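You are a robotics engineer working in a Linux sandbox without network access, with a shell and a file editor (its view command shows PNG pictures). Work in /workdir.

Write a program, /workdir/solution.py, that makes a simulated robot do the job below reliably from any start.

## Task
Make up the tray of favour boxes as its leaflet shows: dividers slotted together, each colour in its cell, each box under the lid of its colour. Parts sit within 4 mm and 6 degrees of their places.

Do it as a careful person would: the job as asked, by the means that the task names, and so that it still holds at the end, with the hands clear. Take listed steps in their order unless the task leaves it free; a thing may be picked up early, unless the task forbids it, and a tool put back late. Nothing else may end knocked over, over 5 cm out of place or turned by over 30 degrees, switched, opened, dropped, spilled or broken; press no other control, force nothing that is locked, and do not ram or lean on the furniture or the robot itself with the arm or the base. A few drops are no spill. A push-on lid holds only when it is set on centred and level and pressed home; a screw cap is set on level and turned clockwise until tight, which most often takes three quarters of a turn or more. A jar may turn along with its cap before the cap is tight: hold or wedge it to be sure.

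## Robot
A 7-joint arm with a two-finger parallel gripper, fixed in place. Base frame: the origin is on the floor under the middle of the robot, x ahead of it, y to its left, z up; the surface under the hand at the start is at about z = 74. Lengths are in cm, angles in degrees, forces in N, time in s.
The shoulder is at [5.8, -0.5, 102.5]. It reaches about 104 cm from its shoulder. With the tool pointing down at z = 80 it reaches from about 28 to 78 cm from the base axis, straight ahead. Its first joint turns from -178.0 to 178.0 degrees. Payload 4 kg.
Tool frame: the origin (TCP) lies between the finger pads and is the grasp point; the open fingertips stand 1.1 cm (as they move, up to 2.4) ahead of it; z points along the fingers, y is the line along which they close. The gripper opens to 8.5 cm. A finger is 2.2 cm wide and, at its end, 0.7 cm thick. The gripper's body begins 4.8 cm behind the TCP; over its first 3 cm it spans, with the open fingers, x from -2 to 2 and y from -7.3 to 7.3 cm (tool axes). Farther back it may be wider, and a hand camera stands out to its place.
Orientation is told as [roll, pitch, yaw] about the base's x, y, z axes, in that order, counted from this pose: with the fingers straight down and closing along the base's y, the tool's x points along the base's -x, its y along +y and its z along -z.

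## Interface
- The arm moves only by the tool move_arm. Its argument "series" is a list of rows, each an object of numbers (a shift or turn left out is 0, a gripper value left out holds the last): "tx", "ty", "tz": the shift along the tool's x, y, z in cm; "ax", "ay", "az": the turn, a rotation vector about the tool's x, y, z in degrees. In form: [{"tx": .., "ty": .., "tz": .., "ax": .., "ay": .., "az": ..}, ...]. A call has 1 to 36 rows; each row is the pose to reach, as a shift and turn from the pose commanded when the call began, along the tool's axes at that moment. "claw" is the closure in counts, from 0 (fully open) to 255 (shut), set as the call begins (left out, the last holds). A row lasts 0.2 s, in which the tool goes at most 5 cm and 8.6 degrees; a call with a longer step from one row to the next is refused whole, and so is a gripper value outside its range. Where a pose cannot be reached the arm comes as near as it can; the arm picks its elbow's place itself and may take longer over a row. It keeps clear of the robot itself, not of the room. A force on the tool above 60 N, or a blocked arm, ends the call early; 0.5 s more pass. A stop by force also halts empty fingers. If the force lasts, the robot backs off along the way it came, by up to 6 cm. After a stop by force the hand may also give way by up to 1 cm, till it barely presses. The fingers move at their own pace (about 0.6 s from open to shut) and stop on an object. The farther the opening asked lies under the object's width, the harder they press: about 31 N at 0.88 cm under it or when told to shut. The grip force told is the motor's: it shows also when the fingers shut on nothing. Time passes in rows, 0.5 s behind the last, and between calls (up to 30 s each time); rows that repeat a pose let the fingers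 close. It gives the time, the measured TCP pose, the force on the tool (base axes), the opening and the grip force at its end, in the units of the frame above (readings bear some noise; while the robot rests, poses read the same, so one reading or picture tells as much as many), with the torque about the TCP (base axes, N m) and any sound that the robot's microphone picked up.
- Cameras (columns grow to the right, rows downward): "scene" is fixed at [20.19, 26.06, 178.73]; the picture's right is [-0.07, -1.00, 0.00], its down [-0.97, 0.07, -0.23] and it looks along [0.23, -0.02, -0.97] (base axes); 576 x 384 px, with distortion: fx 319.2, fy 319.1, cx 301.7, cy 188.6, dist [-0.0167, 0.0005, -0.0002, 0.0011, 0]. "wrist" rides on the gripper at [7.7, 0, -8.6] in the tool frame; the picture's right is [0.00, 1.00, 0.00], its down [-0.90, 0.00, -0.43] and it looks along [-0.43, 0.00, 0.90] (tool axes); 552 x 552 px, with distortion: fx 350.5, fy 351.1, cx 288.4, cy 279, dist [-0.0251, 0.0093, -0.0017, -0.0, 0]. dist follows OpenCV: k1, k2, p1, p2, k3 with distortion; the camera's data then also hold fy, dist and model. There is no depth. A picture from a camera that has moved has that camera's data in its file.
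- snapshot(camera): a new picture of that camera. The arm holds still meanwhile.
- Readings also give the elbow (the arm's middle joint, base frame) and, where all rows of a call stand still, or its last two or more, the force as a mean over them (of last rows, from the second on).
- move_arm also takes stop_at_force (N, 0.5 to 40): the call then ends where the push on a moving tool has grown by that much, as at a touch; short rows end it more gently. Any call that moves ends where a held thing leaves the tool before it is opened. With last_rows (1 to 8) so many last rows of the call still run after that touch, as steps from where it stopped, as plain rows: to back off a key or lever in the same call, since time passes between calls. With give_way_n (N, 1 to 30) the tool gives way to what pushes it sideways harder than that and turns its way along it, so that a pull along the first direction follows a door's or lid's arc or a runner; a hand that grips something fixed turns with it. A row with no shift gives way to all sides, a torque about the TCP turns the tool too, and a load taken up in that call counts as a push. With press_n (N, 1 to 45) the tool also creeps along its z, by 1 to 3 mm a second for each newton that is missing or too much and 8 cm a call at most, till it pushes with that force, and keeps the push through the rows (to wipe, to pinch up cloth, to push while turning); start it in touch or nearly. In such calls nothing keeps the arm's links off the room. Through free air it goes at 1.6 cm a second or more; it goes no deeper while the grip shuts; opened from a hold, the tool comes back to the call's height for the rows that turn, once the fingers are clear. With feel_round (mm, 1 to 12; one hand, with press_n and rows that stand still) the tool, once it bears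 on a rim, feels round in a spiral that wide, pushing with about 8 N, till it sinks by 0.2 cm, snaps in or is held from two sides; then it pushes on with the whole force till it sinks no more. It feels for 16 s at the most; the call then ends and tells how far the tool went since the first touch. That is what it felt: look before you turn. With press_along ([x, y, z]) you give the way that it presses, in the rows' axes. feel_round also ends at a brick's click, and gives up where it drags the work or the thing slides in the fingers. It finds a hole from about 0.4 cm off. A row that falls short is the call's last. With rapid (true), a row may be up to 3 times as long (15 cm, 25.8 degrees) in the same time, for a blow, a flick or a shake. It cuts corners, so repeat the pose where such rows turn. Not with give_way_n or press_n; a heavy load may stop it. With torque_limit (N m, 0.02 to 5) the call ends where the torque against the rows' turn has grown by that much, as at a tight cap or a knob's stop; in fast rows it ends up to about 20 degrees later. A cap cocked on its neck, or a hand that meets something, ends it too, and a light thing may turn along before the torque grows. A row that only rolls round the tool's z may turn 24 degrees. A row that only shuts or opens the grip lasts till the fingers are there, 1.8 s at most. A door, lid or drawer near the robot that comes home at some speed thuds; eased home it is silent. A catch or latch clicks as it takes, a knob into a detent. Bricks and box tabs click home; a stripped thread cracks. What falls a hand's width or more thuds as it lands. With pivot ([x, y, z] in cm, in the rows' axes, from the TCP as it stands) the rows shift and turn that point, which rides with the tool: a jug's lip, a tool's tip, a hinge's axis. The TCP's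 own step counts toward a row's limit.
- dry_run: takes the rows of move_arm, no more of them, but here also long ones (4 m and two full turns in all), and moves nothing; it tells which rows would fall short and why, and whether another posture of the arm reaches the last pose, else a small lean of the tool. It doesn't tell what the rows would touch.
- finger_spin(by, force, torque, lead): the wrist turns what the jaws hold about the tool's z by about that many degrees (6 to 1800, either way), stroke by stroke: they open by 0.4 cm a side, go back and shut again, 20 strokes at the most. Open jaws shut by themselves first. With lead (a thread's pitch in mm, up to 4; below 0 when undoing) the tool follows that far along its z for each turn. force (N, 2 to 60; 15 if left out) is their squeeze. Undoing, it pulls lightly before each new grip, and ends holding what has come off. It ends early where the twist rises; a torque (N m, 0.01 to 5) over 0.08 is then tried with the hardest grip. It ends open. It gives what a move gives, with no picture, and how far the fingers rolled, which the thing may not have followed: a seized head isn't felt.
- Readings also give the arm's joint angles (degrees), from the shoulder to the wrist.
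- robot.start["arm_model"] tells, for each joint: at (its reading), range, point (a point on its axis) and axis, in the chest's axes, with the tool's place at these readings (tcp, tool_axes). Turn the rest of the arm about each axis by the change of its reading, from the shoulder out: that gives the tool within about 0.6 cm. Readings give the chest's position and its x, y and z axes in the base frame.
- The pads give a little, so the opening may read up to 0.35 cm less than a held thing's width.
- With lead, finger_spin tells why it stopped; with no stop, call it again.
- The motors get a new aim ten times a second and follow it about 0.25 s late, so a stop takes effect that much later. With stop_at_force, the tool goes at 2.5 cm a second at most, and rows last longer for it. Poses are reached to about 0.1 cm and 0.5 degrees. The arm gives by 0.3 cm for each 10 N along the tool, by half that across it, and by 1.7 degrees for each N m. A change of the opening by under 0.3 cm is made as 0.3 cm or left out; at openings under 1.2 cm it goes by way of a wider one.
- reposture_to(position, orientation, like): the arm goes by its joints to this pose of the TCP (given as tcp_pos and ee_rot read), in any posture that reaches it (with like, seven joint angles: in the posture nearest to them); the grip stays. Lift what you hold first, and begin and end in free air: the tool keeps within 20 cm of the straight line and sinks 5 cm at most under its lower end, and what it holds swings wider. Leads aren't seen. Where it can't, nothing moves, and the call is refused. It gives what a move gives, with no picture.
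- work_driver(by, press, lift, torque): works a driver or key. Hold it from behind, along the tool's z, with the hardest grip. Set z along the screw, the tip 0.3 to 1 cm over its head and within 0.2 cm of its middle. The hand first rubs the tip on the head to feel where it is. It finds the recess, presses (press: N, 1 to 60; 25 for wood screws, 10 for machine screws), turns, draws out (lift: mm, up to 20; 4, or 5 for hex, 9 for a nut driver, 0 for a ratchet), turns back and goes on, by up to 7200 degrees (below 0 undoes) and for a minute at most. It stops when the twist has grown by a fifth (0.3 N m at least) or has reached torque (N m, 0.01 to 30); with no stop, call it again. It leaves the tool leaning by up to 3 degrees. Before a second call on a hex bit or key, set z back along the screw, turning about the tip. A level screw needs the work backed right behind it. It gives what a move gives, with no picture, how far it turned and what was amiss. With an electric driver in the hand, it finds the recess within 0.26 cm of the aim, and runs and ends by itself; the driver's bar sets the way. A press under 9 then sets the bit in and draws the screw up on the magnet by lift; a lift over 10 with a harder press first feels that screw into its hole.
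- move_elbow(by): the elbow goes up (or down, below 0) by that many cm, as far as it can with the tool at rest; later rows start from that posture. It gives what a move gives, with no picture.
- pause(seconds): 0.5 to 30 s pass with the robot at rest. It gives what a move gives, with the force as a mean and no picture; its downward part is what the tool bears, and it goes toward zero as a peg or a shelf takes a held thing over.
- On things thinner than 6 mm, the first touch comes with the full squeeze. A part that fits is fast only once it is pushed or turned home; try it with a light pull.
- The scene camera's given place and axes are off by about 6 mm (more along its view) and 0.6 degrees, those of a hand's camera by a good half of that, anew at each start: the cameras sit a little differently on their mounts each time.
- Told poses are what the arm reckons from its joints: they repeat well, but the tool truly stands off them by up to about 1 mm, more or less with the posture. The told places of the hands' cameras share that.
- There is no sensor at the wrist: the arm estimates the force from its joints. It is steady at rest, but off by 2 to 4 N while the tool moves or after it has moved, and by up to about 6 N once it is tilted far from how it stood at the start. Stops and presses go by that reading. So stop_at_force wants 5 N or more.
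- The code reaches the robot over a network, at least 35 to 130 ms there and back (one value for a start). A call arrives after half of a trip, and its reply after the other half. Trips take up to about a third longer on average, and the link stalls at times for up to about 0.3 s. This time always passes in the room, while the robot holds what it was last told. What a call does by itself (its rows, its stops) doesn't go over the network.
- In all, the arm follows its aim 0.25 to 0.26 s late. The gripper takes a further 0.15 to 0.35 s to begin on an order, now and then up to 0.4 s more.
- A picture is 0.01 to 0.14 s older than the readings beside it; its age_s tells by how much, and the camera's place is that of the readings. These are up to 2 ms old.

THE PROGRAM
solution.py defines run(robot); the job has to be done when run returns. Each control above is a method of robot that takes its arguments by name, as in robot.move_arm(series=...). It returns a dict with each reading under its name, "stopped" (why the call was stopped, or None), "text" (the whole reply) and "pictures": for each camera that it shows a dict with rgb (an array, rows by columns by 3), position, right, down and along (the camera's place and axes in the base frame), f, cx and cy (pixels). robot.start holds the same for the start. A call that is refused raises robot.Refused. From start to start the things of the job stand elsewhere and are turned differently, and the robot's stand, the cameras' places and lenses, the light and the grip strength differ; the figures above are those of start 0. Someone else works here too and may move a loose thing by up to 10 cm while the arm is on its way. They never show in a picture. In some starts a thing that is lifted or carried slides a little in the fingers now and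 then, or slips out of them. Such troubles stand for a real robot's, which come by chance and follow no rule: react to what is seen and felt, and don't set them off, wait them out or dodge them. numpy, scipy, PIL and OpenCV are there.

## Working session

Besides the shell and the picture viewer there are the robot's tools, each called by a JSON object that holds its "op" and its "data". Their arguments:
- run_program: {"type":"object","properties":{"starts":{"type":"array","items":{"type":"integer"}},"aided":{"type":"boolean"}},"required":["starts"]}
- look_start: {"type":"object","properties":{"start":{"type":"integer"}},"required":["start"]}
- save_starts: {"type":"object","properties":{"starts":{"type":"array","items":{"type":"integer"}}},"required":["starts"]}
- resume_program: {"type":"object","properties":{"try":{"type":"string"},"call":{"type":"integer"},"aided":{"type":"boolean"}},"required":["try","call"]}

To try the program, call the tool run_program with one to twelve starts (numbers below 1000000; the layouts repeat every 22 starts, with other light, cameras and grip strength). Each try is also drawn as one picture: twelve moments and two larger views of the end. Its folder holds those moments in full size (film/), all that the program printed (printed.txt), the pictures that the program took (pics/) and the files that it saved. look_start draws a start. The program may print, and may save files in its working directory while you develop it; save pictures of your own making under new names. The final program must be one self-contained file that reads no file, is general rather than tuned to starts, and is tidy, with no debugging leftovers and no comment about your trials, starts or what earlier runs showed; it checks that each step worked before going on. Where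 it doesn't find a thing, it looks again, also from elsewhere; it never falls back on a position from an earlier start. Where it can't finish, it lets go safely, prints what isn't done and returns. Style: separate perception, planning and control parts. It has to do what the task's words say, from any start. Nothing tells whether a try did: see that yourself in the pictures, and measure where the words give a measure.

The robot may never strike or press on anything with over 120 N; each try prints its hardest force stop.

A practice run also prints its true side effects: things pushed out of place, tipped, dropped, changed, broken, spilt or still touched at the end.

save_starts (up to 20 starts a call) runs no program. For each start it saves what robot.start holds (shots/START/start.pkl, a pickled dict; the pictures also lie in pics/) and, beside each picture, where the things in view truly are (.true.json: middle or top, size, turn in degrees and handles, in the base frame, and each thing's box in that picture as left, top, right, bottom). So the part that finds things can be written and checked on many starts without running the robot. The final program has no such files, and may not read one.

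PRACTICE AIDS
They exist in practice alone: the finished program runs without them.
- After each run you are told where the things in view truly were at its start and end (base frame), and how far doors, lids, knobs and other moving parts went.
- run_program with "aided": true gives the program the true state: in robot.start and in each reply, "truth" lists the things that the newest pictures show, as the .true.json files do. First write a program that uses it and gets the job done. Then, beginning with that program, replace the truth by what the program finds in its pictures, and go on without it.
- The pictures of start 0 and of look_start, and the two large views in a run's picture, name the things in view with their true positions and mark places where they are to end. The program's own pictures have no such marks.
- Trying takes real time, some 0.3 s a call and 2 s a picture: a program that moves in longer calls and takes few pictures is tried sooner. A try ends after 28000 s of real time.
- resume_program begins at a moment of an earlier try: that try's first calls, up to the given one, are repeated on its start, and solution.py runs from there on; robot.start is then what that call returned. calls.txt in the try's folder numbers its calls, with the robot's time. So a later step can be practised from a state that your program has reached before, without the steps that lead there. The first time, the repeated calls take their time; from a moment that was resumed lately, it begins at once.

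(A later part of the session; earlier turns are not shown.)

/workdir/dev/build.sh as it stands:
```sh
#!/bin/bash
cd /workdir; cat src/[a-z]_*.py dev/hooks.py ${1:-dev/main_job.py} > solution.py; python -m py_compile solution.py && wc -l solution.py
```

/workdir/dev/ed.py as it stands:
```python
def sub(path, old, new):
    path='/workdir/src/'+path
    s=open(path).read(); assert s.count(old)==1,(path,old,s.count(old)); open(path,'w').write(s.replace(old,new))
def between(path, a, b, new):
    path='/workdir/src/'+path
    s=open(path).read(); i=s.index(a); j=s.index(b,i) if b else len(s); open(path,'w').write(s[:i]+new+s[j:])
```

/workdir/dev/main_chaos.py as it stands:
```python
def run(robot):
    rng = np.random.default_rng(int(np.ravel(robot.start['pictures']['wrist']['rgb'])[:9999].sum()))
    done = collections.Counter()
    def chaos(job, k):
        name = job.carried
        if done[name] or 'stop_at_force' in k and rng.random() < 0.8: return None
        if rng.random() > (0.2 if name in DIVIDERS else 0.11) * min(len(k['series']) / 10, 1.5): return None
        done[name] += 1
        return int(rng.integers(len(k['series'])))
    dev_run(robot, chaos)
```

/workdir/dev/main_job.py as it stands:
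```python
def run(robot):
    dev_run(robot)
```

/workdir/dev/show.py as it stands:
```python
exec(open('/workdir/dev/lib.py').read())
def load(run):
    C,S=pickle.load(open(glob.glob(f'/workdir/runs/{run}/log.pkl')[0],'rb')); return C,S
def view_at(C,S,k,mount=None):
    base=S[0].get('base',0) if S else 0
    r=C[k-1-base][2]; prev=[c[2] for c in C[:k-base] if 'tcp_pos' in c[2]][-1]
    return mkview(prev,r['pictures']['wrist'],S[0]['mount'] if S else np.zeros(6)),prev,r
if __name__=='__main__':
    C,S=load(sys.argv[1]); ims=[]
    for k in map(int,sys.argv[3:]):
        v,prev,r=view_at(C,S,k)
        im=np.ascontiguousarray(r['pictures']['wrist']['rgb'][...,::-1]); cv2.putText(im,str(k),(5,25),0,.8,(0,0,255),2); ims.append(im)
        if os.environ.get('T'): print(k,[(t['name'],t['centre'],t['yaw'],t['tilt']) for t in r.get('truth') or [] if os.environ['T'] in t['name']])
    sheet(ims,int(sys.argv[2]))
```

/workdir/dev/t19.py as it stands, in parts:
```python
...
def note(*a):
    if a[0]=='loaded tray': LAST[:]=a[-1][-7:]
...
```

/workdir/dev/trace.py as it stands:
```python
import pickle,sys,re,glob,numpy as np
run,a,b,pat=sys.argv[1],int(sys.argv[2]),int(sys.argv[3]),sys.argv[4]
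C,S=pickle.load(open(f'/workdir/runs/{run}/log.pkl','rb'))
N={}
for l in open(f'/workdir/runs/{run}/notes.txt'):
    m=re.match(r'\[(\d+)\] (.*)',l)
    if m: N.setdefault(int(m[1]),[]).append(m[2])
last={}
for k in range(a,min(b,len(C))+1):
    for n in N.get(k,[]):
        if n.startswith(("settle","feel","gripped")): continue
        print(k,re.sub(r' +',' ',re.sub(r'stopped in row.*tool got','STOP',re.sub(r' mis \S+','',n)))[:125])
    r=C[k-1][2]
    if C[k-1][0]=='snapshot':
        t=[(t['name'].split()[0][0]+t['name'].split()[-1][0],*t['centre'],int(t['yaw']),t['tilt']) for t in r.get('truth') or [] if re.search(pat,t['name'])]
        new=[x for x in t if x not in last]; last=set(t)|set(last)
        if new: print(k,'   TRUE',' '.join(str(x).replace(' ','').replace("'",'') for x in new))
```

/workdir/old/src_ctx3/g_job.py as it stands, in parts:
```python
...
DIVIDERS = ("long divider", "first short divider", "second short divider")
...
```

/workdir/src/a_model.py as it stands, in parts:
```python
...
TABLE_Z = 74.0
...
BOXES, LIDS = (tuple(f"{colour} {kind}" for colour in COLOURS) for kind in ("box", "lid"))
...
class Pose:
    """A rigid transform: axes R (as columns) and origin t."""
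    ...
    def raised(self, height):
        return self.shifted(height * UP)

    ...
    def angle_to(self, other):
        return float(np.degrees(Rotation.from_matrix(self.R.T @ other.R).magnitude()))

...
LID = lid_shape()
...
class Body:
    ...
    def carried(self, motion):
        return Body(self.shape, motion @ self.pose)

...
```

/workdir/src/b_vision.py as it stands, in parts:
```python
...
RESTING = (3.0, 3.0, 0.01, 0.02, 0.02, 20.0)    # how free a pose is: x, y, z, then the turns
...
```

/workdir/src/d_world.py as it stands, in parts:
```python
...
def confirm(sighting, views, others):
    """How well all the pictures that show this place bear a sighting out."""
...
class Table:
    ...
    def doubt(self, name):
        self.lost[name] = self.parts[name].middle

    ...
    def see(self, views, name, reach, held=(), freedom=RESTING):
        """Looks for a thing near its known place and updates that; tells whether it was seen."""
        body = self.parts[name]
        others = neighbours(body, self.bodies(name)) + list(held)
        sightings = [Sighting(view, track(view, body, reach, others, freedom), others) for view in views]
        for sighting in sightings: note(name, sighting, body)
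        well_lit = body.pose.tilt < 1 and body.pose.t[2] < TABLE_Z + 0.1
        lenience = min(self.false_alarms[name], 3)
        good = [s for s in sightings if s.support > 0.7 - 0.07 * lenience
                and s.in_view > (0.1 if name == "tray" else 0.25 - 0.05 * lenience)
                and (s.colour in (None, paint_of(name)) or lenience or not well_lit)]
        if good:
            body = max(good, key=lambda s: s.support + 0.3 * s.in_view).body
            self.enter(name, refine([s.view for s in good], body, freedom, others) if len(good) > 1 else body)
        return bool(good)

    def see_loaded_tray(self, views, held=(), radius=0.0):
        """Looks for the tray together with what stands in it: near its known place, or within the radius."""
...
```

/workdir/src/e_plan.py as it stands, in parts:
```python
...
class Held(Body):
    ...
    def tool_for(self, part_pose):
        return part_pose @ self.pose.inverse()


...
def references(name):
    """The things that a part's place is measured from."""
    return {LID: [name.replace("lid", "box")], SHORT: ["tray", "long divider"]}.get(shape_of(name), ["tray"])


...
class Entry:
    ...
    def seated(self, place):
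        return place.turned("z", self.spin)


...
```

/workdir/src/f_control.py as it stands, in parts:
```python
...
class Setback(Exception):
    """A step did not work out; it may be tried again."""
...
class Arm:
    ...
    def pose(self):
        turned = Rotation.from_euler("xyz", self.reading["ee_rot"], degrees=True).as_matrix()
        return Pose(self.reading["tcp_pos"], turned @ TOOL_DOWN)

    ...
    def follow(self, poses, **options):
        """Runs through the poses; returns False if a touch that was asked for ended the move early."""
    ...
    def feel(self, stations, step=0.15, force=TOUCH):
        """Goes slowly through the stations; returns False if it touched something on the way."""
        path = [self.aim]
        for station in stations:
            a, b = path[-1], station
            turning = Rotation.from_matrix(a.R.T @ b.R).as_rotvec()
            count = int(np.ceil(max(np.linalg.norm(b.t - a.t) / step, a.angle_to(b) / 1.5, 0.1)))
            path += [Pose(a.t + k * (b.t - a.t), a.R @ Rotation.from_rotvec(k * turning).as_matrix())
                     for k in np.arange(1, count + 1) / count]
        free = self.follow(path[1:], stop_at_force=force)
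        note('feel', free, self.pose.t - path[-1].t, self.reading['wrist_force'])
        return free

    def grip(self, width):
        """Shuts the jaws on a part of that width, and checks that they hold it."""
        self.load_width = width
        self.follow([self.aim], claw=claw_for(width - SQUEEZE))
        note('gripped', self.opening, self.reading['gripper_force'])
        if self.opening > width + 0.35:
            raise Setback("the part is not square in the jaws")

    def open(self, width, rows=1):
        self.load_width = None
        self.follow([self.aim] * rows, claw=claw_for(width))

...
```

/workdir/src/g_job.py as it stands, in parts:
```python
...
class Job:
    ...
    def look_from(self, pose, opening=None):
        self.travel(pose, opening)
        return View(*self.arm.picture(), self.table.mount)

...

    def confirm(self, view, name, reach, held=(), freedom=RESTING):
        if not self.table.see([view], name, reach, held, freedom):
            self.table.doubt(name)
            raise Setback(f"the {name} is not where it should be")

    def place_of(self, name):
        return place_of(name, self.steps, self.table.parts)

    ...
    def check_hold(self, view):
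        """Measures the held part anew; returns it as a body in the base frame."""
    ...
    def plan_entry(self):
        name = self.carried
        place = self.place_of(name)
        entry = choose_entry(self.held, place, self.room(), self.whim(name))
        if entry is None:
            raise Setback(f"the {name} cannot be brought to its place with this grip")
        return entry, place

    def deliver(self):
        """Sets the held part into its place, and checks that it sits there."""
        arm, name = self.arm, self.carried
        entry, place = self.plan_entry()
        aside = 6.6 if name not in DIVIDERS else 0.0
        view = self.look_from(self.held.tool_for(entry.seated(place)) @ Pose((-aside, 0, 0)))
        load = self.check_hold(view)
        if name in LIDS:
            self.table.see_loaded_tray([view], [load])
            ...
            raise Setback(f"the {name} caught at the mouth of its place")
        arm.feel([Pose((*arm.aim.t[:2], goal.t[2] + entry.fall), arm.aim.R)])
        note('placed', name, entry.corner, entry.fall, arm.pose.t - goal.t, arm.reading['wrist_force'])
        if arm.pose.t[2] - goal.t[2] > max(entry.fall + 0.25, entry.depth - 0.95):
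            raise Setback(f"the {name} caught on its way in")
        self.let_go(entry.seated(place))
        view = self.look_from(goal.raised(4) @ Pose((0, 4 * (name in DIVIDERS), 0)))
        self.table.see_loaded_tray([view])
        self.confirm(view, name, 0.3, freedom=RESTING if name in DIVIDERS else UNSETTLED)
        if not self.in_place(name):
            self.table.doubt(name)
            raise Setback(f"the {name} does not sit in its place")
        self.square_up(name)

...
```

```bash
cd /workdir && cat > dev/span.sh <<'EOF'
#!/bin/bash
awk -v a=$2 -v b=$3 '{n=substr($1,2,length($1)-2)+0; if(n>=a&&n<=b) print}' /workdir/runs/$1/notes.txt | grep -vE "${4:-XXXX}" | sed -E 's/ +/ /g; s/np.float64//g; s/array//g' | cut -c1-${W:-135}
EOF
chmod +x dev/span.sh; dev/span.sh 018_start29 56 90 'settle'; python dev/trace.py 018_start29 56 90 long | grep TRUE; echo; dev/span.sh 018_start50 55 63; echo; dev/span.sh 018_start50 117 123; python dev/trace.py 018_start50 117 135 'red favour box$' | grep TRUE; echo; dev/span.sh 018_start57 296 304
```

```text
[59] rack sup 0.80 view 0.15 brown mis 0.4 at [59.13 38.33 74. ] yaw 133.1 d [-0.02 -0.02 -0. ] r [-0. 0. -0.03]
[59] rack sup 0.00 view 0.00 brown mis inf at [59.15 38.35 74. ] yaw 133.1 d [0. 0. 0.] r [0. 0. 0.]
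[59] rack sup 0.67 view 0.69 brown mis 0.3 at [59.12 38.42 74. ] yaw 133.2 d [-0.03 0.06 0. ] r [ 0. -0. 0.09]
[59] rack sup 0.70 view 0.84 brown mis 0.7 at [59.09 38.34 74. ] yaw 133.2 d [-0.06 -0.01 0. ] r [ 0. -0. 0.08]
[59] loaded tray 0.89 [ 4.87 -3.3 -0.01] 0.75 1 [0.12, 0.12, 0.13, 0.14, 0.16, 0.18, 0.21, 0.22, 0.22, 0.23, 0.24, 0.25, 0.28, 0.35, 0.
[59] long divider sup 0.87 view 0.96 brown mis 0.4 at [52.46 47.39 74. ] yaw -100.7 d [ 0.61 -0.09 -0. ] r [-0. 0. 4.34]
[59] long divider sup 0.75 view 0.10 brown mis inf at [51.8 46.63 74. ] yaw -102.4 d [-0.04 -0.85 0. ] r [-0. 0. 2.65]
[59] long divider sup 0.39 view 0.94 brown mis 1.3 at [52.54 47.15 74. ] yaw -100.2 d [ 0.69 -0.33 0. ] r [-0. 0. 4.84]
[59] long divider sup 0.28 view 0.96 brown mis 0.5 at [51.98 47.32 74. ] yaw -105.1 d [ 0.13 -0.15 0. ] r [-0. -0. -0.06]
[59] red box sup 0.00 view 0.00 None mis inf at [48.27 31.5 74. ] yaw 22.0 d [0. 0. 0.] r [0. 0. 0.]
[59] red box sup 0.95 view 0.36 red mis 1.5 at [48.36 31.47 74. ] yaw 22.4 d [ 0.09 -0.03 -0. ] r [-0. -0. 0.48]
[59] red box sup 0.88 view 1.00 red mis 2.4 at [48.36 31.47 74. ] yaw 22.2 d [ 0.1 -0.03 -0. ] r [-0. -0. 0.24]
[59] red box sup 0.88 view 1.00 red mis 1.0 at [48.39 31.48 74. ] yaw 22.5 d [ 0.12 -0.02 -0. ] r [-0. 0. 0.57]
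[59] green box sup 0.89 view 1.00 green mis 0.6 at [30.54 60.04 74. ] yaw 18.9 d [ 0.06 0.04 -0. ] r [0. 0. 0.33]
[59] green box sup 0.88 view 1.00 green mis 0.5 at [30.48 60.07 74. ] yaw 18.7 d [-0. 0.07 -0. ] r [-0. 0. 0.05]
[59] green box sup 0.00 view 0.00 None mis inf at [30.48 60. 74. ] yaw 18.6 d [0. 0. 0.] r [0. 0. 0.]
[59] green box sup 0.87 view 0.68 green mis 0.5 at [30.51 60.07 74. ] yaw 18.3 d [ 0.03 0.07 -0. ] r [ 0. 0. -0.35]
[59] pink box sup 0.81 view 1.00 pink mis 1.3 at [46.53 55.27 74. ] yaw 61.0 d [ 0.01 -0.06 -0. ] r [ 0. -0. -0.24]
[59] pink box sup 0.91 view 0.61 pink mis 0.6 at [46.64 55.25 74. ] yaw 61.5 d [ 0.12 -0.08 -0. ] r [-0. 0. 0.25]
[59] pink box sup 0.97 view 1.00 pink mis 0.3 at [46.51 55.36 74. ] yaw 61.3 d [-0. 0.03 -0. ] r [-0. 0. 0.04]
[59] pink box sup 0.86 view 1.00 pink mis 0.6 at [46.44 55.31 74. ] yaw 61.5 d [-0.08 -0.02 -0. ] r [ 0. -0. 0.24]
[59] blue box sup 0.84 view 1.00 blue mis 0.6 at [25.45 40.25 74. ] yaw 40.3 d [ 0.01 -0.01 -0. ] r [-0. -0. 0.07]
[59] blue box sup 0.92 view 1.00 blue mis 0.8 at [25.39 40.26 74. ] yaw 39.2 d [-0.04 0. -0. ] r [-0. 0. -1.07]
[59] blue box sup 0.89 view 1.00 blue mis 0.6 at [25.42 40.21 74. ] yaw 39.7 d [-0.01 -0.04 -0. ] r [ 0. 0. -0.56]
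[59] blue box sup 0.92 view 0.15 blue mis 0.8 at [25.4 40.13 74. ] yaw 42.0 d [-0.03 -0.13 0. ] r [ 0. -0. 1.7]
[59] ===== long divider (0, ([-100.66, 0. , -0. ]), 1.7)
[61] long divider sup 0.85 view 0.81 brown mis 0.6 at [51.88 47.4 74. ] yaw -104.9 d [-0.58 0.01 0. ] r [ 0. 0. -4.23]
[61] SETBACK long divider the long divider has shifted
[61] ===== long divider (0, ([75.1, -0. , 2. ]), 1.7)
[64] long divider sup 0.77 view 0.98 brown mis 1.9 at [51.71 47.43 74. ] yaw -105.9 d [-0.17 0.03 -0. ] r [-0. 0. -1.02]
[67] feel True [ 0.02 -0.09 -0.03] [0.3, -0.4, -0.1]
[68] gripped 0.39 19.5
[72] in hand sup 0.48 view 0.41 brown mis 0.5 at [42.78 43.2 80.02] yaw 122.0 d [-0.02 -0.01 0. ] r [0. 0. 0.24]
[72] SETBACK long divider the long divider does not sit in the fingers as it should
[74] in hand sup 0.49 view 0.41 brown mis 0.5 at [39.04 57.17 80.02] yaw 45.3 d [-0.03 0.03 -0. ] r [-0. 0. 0.09]
[76] feel False [ 0.02 -0.01 0.43] [-1.5, -0.3, -1.2]
[79] ===== long divider (0, ([-135., -0., -2.]), 1.7)
[82] long divider sup 0.91 view 1.00 brown mis 0.5 at [39.21 57.3 74. ] yaw 45.2 d [ 0.21 0.15 -0. ] r [0. 0. 0.18]
[85] feel True [-0.02 -0.04 -0.06] [0.7, 0.4, 0.2]
[86] gripped 0.39 20.1
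[89] in hand sup 0.85 view 0.43 brown mis 0.5 at [42.8 43.19 80.12] yaw 121.3 d [-0. 0. -0.] r [-0.02 -0.01 -0. ]
[89] tray sup 0.96 view 0.60 brown mis 0.3 at [42.79 43.21 74.01] yaw -58.4 d [0.01 0.02 0.01] r [0. 0. 0.04]
57    TRUE (ld,51.8,47.3,76.5,75,11)
72    TRUE (ld,42.8,43.2,82.6,-58,11)
74    TRUE (ld,39.1,57.2,82.6,-135,11)
82    TRUE (ld,39.2,57.3,75.1,-135,0)
89    TRUE (ld,42.7,43.2,81.1,-59,1)

[55] gripped 0.38 27.1
[58] in hand sup 0.94 view 0.57 brown mis 0.7 at [48.58 32.73 80.03] yaw -134.6 d [ 0.04 -0.01 -0. ] r [-0.04 0.04 -0.06]
[58] tray sup 0.99 view 0.91 brown mis 0.2 at [50.54 30.88 73.99] yaw -44.5 d [ 0.09 -0.02 -0.01] r [ 0. -0. 0.06]
[58] long divider sup 0.99 view 1.00 brown mis 0.6 at [50.54 30.85 74.25] yaw 135.4 d [-0.02 0. -0. ] r [ 0. 0. -0.06]
[60] settle [0.01 0.03 0. ] 0.25
[61] in hand sup 1.00 view 0.57 brown mis 0.6 at [48.84 32.87 77.21] yaw -134.6 d [ 0.05 -0.01 -0. ] r [-0.04 0.04 -0.03]
[62] feel False [-0.14 -0.11 0.41] [1.7, 4.5, 0.0]
[62] SETBACK first short divider the first short divider caught at the mouth of its place

[117] loaded tray 0.85 [-0.11 -0.26 -0.01] -0.54 4 
[117] second short divider sup 1.00 view 0.80 brown mis 0.4 at [52.39 28.67 74.25] yaw -134.4 d [ 0.04 0.07 -0. ] r [-0. -0. 0.76]
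[117] ===== red box (1, ([-141.23, -10. , 0. ]), (6.1))
[119] red box sup 0.99 view 1.00 red mis 0.6 at [46.91 63.5 73.99] yaw 39.0 d [ 0.04 -0.04 -0.01] r [-0. 0. 0.2]
[120] settle [0.13 0.08 0.03] 0.46
[121] settle [-0.06 -0.02 -0.01] 0.43
[122] feel False [-0.23 -0.17 0.98] [3.2, 2.0, -1.0]
[122] SETBACK red box the fingers met something beside the red box
117    TRUE (rb,46.8,63.5,76.0,129,0)

[298] in hand sup 0.83 view 0.72 pink mis 0.9 at [34.56 27.02 80.01] yaw 46.0 d [ 0.15 0.18 -0.02] r [ 1.14 -0.84 0.24]
[298] loaded tray 0.86 [ 0.04 -0.01 0.01] 0.35 13 
[298] pink box sup 0.97 view 1.00 pink mis 0.6 at [39.14 31.74 74.25] yaw 45.2 d [ 0.07 0.09 -0. ] r [-0. 0. -0.6]
[300] settle [-0.01 0.11 0.01] 0.49
[301] settle [-0.02 -0. 0. ] 0.41
[302] in hand sup 0.91 view 0.72 pink mis 0.8 at [39.23 31.33 79.18] yaw 44.7 d [ 0.2 0.07 -0.08] r [ 0.96 -0.66 -0.26]
[303] feel False [ 0.05 -0.47 0.94] [2.0, -0.7, 1.0]
[303] SETBACK pink lid the pink lid caught at the mouth of its place
```

```bash
cd /workdir && cat runs/01[4-8]_*/notes.txt | awk '$4=="sup" && ($3=="box"||$3=="lid") && $5>0.7 && $7>0.25 {n++; if($8!=$2 && $8!="None") print $1,$2,$3,$5,$7,$8,$10,$(NF>0?14:0)} END{print n}' | tr '\n' ';' | cut -c1-1500; echo; grep -h -c "feel False" runs/018_*/notes.txt | tr '\n' ' '; grep -h "placed" runs/018_*/notes.txt | sed -E 's/[][,]/ /g' | awk '{k=($3=="short"||$3=="long")?"div":$4; z=$(NF-3); f=$(NF-6); n[k]++; d=z-f; if(d>m[k])m[k]=d; s[k]+=d} END{for(k in n) print k,n[k],s[k]/n[k],m[k]}'
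```

```text
[187] pink box 0.93 1.00 red 1.3 74.26];[213] white box 1.00 1.00 green 2.3 74.27];[158] pink box 1.00 1.00 red 0.4 74.26];[187] white box 1.00 1.00 pink 2.4 74.26];[365] green box 0.97 1.00 yellow 9.2 74.33];[403] pink box 1.00 1.00 red 3.8 74.24];[439] white box 0.97 1.00 green 2.6 75.44];[484] white box 1.00 1.00 green 2.7 74.28];[217] pink box 0.94 1.00 red 0.8 74.24];[456] pink box 0.72 0.66 white 0.8 74.01];[243] pink box 0.93 1.00 red 1.8 74.25];[264] white box 1.00 1.00 green 2.4 74.23];[250] pink box 0.96 1.00 red 2.0 74.23];[272] white box 1.00 1.00 green 2.6 74.22];[310] blue box 1.00 1.00 red 5.0 74.32];[195] pink box 0.93 1.00 red 3.1 74.3;[214] white box 1.00 1.00 green 2.2 74.28];[350] pink box 0.99 1.00 yellow 3.7 74.33];[386] pink box 1.00 1.00 yellow 3.6 74.33];[200] pink box 0.86 1.00 red 1.1 74.28];[221] white box 1.00 1.00 green 2.4 74.28];[370] green box 0.93 1.00 yellow 6.5 74.33];[435] pink box 0.99 1.00 red 1.1 74.26];[454] white box 1.00 1.00 green 2.5 74.27];[128] white box 0.98 1.00 pink 1.6 74.;[128] white box 0.99 1.00 pink 1.6 73.99];[159] white box 0.99 1.00 pink 1.6 73.98];[253] pink box 0.93 1.00 red 2.7 74.23];[271] white box 0.99 1.00 green 2.5 74.2;[273] pink box 0.81 1.00 red 0.8 74.33];[291] white box 0.99 1.00 green 2.6 74.33];[340] pink box 1.00 1.00 red 1.0 74.24];[380] white box 1.00 1.00 green 2.6 74.26];[398] blue box 0.95 1.00 yellow 6.2 74.28];[164] green box 0.99 1.00 yellow 8.1 74.32];[213] pink box 0.98 1.00 red 2.0 74.29];[26

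4 8 2 3 3 3 1 4 1 1 lid 60 0.0225 0.12
box 60 0.0421667 0.13
short 20 0.1615 0.96
div 10 0.083 0.18
```

```bash
cd /workdir && python - <<'EOF'
exec(open('/workdir/dev/ed.py').read())
sub('d_world.py','well_lit = body.pose.tilt < 1 and body.pose.t[2] < TABLE_Z + 0.1','well_lit = body.pose.tilt < 1 and (body.shape is LID or body.pose.t[2] < TABLE_Z + 0.1)')
sub('f_control.py','''        """Goes slowly through the stations; returns False if it touched something on the way."""
''','''        """Goes slowly through the stations; returns False if it touched something on the way.

        The force is only an estimate, so a touch counts once a second attempt has got no farther.
        """
''')
between('f_control.py','        free = self.follow(path[1:], stop_at_force=force)','    def grip(','''        path, stop = path[1:], None
        for _ in range(4):
            if self.follow(path, stop_at_force=force):
                note('feel', stop is None or 'second', self.pose.t - path[-1].t, self.reading['wrist_force'])
                return True
            here = self.pose
            note('feel', False, self.pose.t - path[-1].t, self.reading['wrist_force'])
            path = path[np.argmin([np.linalg.norm(p.t - here.t) + 0.05 * p.angle_to(here) for p in path]):]
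            if np.linalg.norm(path[-1].t - here.t) < 0.2 or stop and np.linalg.norm(stop.t - here.t) < 0.2:
                break
            stop = here
        return False

''')
between('g_job.py','    def deliver(self):','        place = self.place_of(name)\n        path','''    def sight_place(self):
        """Looks at the held part and at its place, following the tray if it has been pushed aside.

        Returns the way in.
        """
        table, name = self.table, self.carried
        aside = Pose((0 if name in DIVIDERS else -6.6, 0, 0))
        for attempt in range(2):
            if attempt:
                view = self.look_from(self.arm.aim.raised(14))
                table.see_loaded_tray([view], [self.held.carried(view.hand.pose)], radius=20)
            entry, place = self.plan_entry()
            view = self.look_from(self.held.tool_for(entry.seated(place)) @ aside)
            load = [self.check_hold(view)]
            if name in LIDS:
                table.see_loaded_tray([view], load)
            missing = next((other for other in references(name) if not table.see([view], other, 0.5, load)), None)
            if not missing:
                return entry
        table.doubt(missing)
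        raise Setback(f"the {missing} is not where it should be")

    def deliver(self):
        """Sets the held part into its place, and checks that it sits there."""
        arm, name = self.arm, self.carried
        entry = self.sight_place()
''')
sub('g_job.py','''    def confirm(self, view, name, reach, held=(), freedom=RESTING):
        if not self.table.see([view], name, reach, held, freedom):
''','''    def confirm(self, view, name, reach, freedom=RESTING):
        if not self.table.see([view], name, reach, freedom=freedom):
''')
sub('g_job.py','self.confirm(view, name, 0.3, freedom=RESTING if','self.confirm(view, name, 0.3, RESTING if')
EOF
grep -h "placed.*short" runs/018_*/notes.txt | sed -E 's/ +/ /g' | cut -c1-100 | awk '{print}' | sort -k12 | tail -20 | cut -d' ' -f1,3,6-16 | cut -c1-70
```

```text
[82] second [-1. 0. 0.] 0.0 [ 0.06 -0. 0.14] [0.4, 0.1, 2.4]
[116] first [-1. 0. 0.] 0.0 [ 0. -0.01 0.06] [-0.9, -0.8, -0.4]
[60] first [-1. 0. 0.] 0.0 [ 0.08 -0.01 0.09] [1.0, -0.3, 3.6]
[64] first [-1. 0. 0.] 0.0 [ 0.02 -0.01 0.14] [1.6, -1.0, 4.2]
[111] second [-1. 0. 0.] 0.0 [ 0. -0.03 0.07] [0.1, 3.0, 2.9]
[65] first [-1. 0. 0.] 0.0 [ 0.05 -0.03 0.15] [0.7, 0.5, 4.6]
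[64] first [-1. 0. 0.] 0.0 [ 0.08 -0.04 0.02] [1.1, 0.0, 0.3]
[65] first [-1. 0. 0.] 0.0 [ 0.06 -0.04 0.05] [-0.4, -0.6, 2.0]
[60] first [-1. 0. 0.] 0.0 [ 0. -0.05 0.05] [0.3, 0.5, 2.8]
[84] second [-1. 0. 0.] 0.0 [ 0.02 -0.05 0.06] [0.4, 2.3, -0.4]
[85] second [-1. 0. 0.] 0.0 [ 0.13 -0.07 0.07] [-0.6, 0.3, 1.0]
[85] second [-1. 0. 0.] 0.0 [ 0.05 -0.08 0.03] [1.3, 0.2, 1.6]
[86] second [-1. 0. 0.] 0.0 [ 0.04 -0.09 0.05] [0.2, 1.1, 2.6]
[83] second [-1. 0. 0.] 0.0 [ 0. -0.11 0.05] [-0.8, -0.4, 0.0]
[87] second [-1. 0. 0.] 0.0 [-0.01 0.03 0.03] [-0.1, -1.3, 0.8]
[68] first [-1. 0. 0.] 0.0 [-0. 0.01 0.06] [1.0, 0.4, -0.5]
[137] second [-1. 0. 0.] 0.0 [-0. 0.01 0.08] [-0.1, 0.3, 1.0]
[63] first [-1. 0. 0.] 0.0 [-0.01 -0. 0.18] [1.0, -0.8, 3.2]
[81] second [-1. 0. 0.] 0.0 [-0.03 -0.04 0.89] [1.0, -0.6, 1.3]
[89] first [-1. 0. 0.] 0.0 [-0.08 0.02 0.96] [2.3, 2.9, 1.7]
```

{"op": "look_start", "data": {"start": 58}}

```text
time_s: 0.0
tcp_pos: [42.89, 24.09, 98.26]
ee_rot: [0.1, 0.0, 0.0]
wrist_force: [0.0, 0.0, 0.0]
ft_torque: [0.0, 0.0, 0.0]
grip_width: 8.51
gripper_force: 0.0
joint angles: [14.9, 23.5, -26.0, 91.6, 10.9, 67.3, 136.8]
elbow: [22.11, 3.71, 141.19]
chest position: [-0.0, -0.03, 102.5]
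chest axes: [[1.0, 0.0, 0.0], [0.0, 1.0, 0.0], [0.0, 0.0, 1.0]]
pictures: runs/019_start58/pics/000_scene.png, runs/019_start58/pics/000_wrist.png
```

```bash
cd /workdir && ls shots | tr '\n' ' '; ls shots/14 shots/14/pics 2>/dev/null; python - <<'EOF'
import json,glob
f=sorted(glob.glob('/workdir/shots/14/pics/*scene*.true.json'))
if f:
    d=json.load(open(f[0])); d=d if isinstance(d,list) else d.get('things',d)
    for t in d:
        if 'tray' in t['name'] or 'red' in t['name']: print(t)
EOF
```

```text
0 1 10 11 12 13 14 15 16 17 18 19 2 20 21 22 23 24 25 26 27 28 29 3 30 31 32 33 34 35 36 37 38 39 4 5 6 7 8 9 shots/14:
pics
start.pkl

shots/14/pics:
000_scene.json
000_scene.png
000_scene.true.json
000_wrist.json
000_wrist.png
000_wrist.true.json
{'name': 'brown favour tray', 'centre': [48.5, 20.2, 75.2], 'size': [16.5, 11.1, 2.5], 'yaw': -136.0, 'tilt': 0, 'foot_top_z': [74.0, 76.5], 'box': [288, 160, 335, 223]}
{'name': 'red favour box', 'centre': [39.9, 60.4, 76.0], 'size': [4.8, 4.8, 4.0], 'yaw': -133.0, 'tilt': 0, 'foot_top_z': [74.0, 78.0], 'box': [267, 58, 287, 83]}
{'name': 'red favour box lid', 'centre': [69.2, 3.6, 74.8], 'size': [5.2, 5.2, 1.6], 'yaw': 19.0, 'tilt': 0, 'foot_top_z': [74.0, 75.6], 'box': [361, 234, 383, 256]}
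```

View /workdir/runs/019_start58/pics/000_scene.png

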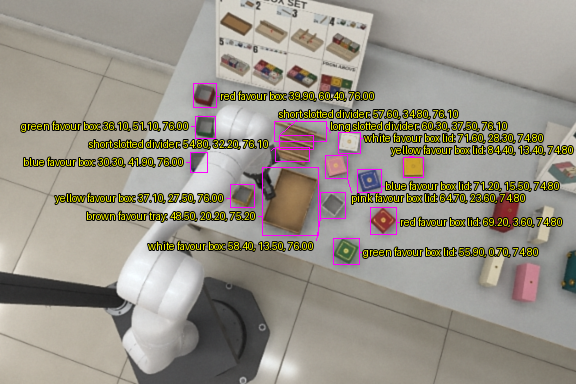

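```bash
cd /workdir && python - <<'EOF'
import json,glob,numpy as np
for k in range(22):
    d=json.load(open(f'/workdir/shots/{k}/pics/000_scene.true.json')); d=d if isinstance(d,list) else d.get('things',d)
    t=[t for t in d if t['name']=='brown favour tray']; l=[t for t in d if 'favour tray leaflet' in t['name']]
    if t:
        t=t[0]; az=np.degrees(np.arctan2(t['centre'][1],t['centre'][0]-6)); back=(t['yaw']+90-az+90)%180-90+az
        ly=l[0]['yaw']+90 if l else np.nan
        print(k,f"yaw {t['yaw']:.0f} az {az:.0f} back-az {back-az:.0f} back-leaf {back-ly:.0f}",end=' | ')
EOF
python - <<'EOF'
exec(open('/workdir/dev/show.py').read().split("if __name__")[0])
C,S=load('018_start58')
ks=[k+1 for k,c in enumerate(C[:30]) if c[0]=='snapshot']
k=ks[7]; im=C[k-1][2]['pictures']['wrist']['rgb'][...,::-1]
cv2.imwrite('/workdir/tmp/m1.png',cv2.resize(im[:380],None,fx=2.2,fy=2.2,interpolation=cv2.INTER_CUBIC))
EOF
```

```text
0 yaw -89 az 23 back-az -22 back-leaf nan | 1 yaw -90 az 16 back-az -16 back-leaf nan | 2 yaw 38 az 25 back-az -77 back-leaf nan | 3 yaw 40 az 44 back-az 86 back-leaf nan | 4 yaw -135 az 30 back-az -75 back-leaf nan | 5 yaw -84 az 19 back-az -13 back-leaf nan | 6 yaw -44 az 35 back-az 11 back-leaf nan | 7 yaw 121 az 56 back-az -25 back-leaf nan | 8 yaw -53 az 27 back-az 10 back-leaf nan | 9 yaw 140 az 11 back-az 39 back-leaf nan | 10 yaw 105 az 39 back-az -24 back-leaf nan | 11 yaw 118 az 44 back-az -16 back-leaf nan | 12 yaw -42 az 45 back-az 3 back-leaf nan | 13 yaw -45 az 38 back-az 7 back-leaf nan | 14 yaw -136 az 25 back-az -71 back-leaf nan | 15 yaw -45 az 30 back-az 15 back-leaf nan | 16 yaw 81 az 24 back-az -33 back-leaf nan | 17 yaw -48 az 36 back-az 6 back-leaf nan | 18 yaw -34 az 30 back-az 26 back-leaf nan | 19 yaw -38 az 29 back-az 23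 back-leaf nan | 20 yaw -52 az 41 back-az -3 back-leaf nan | 21 yaw 85 az 42 back-az -47 back-leaf nan | 
```

View /workdir/tmp/m1.png

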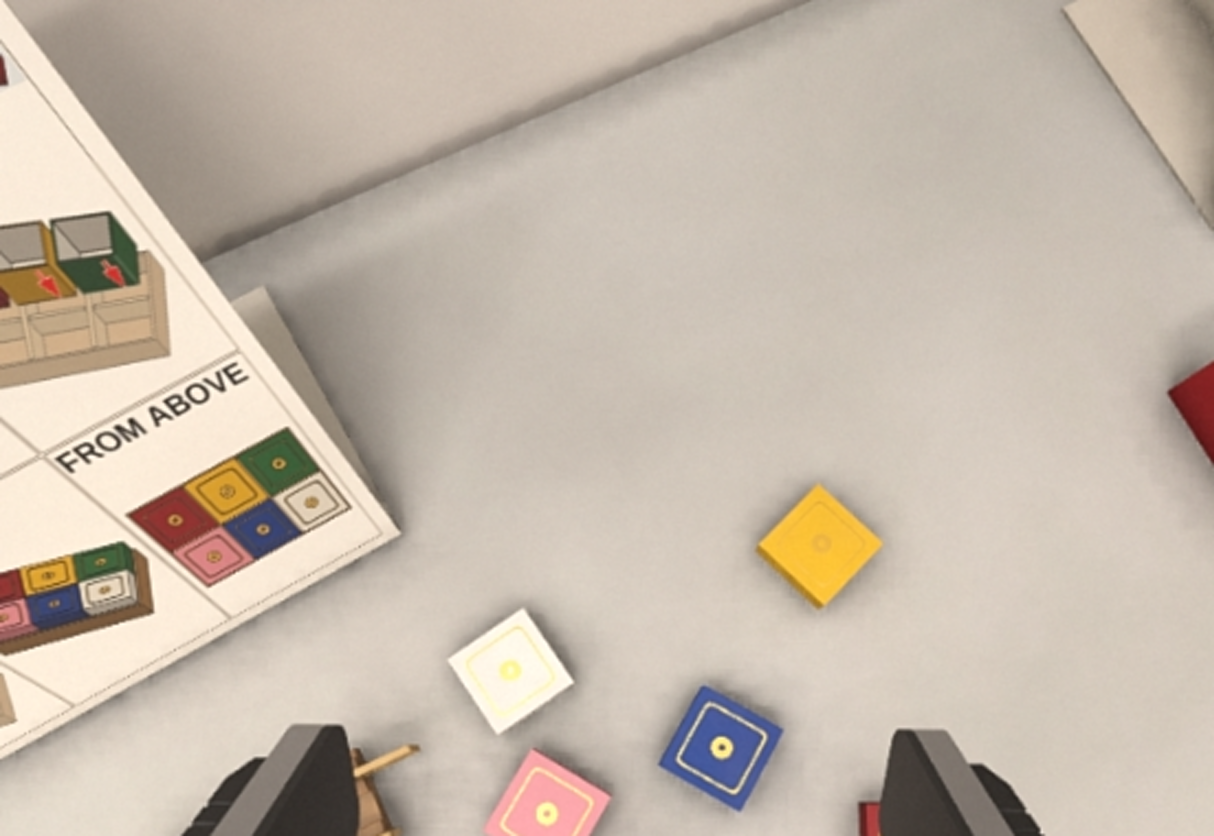

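```bash
cd /workdir && dev/build.sh dev/main_chaos.py
```

```text
2297 solution.py
```

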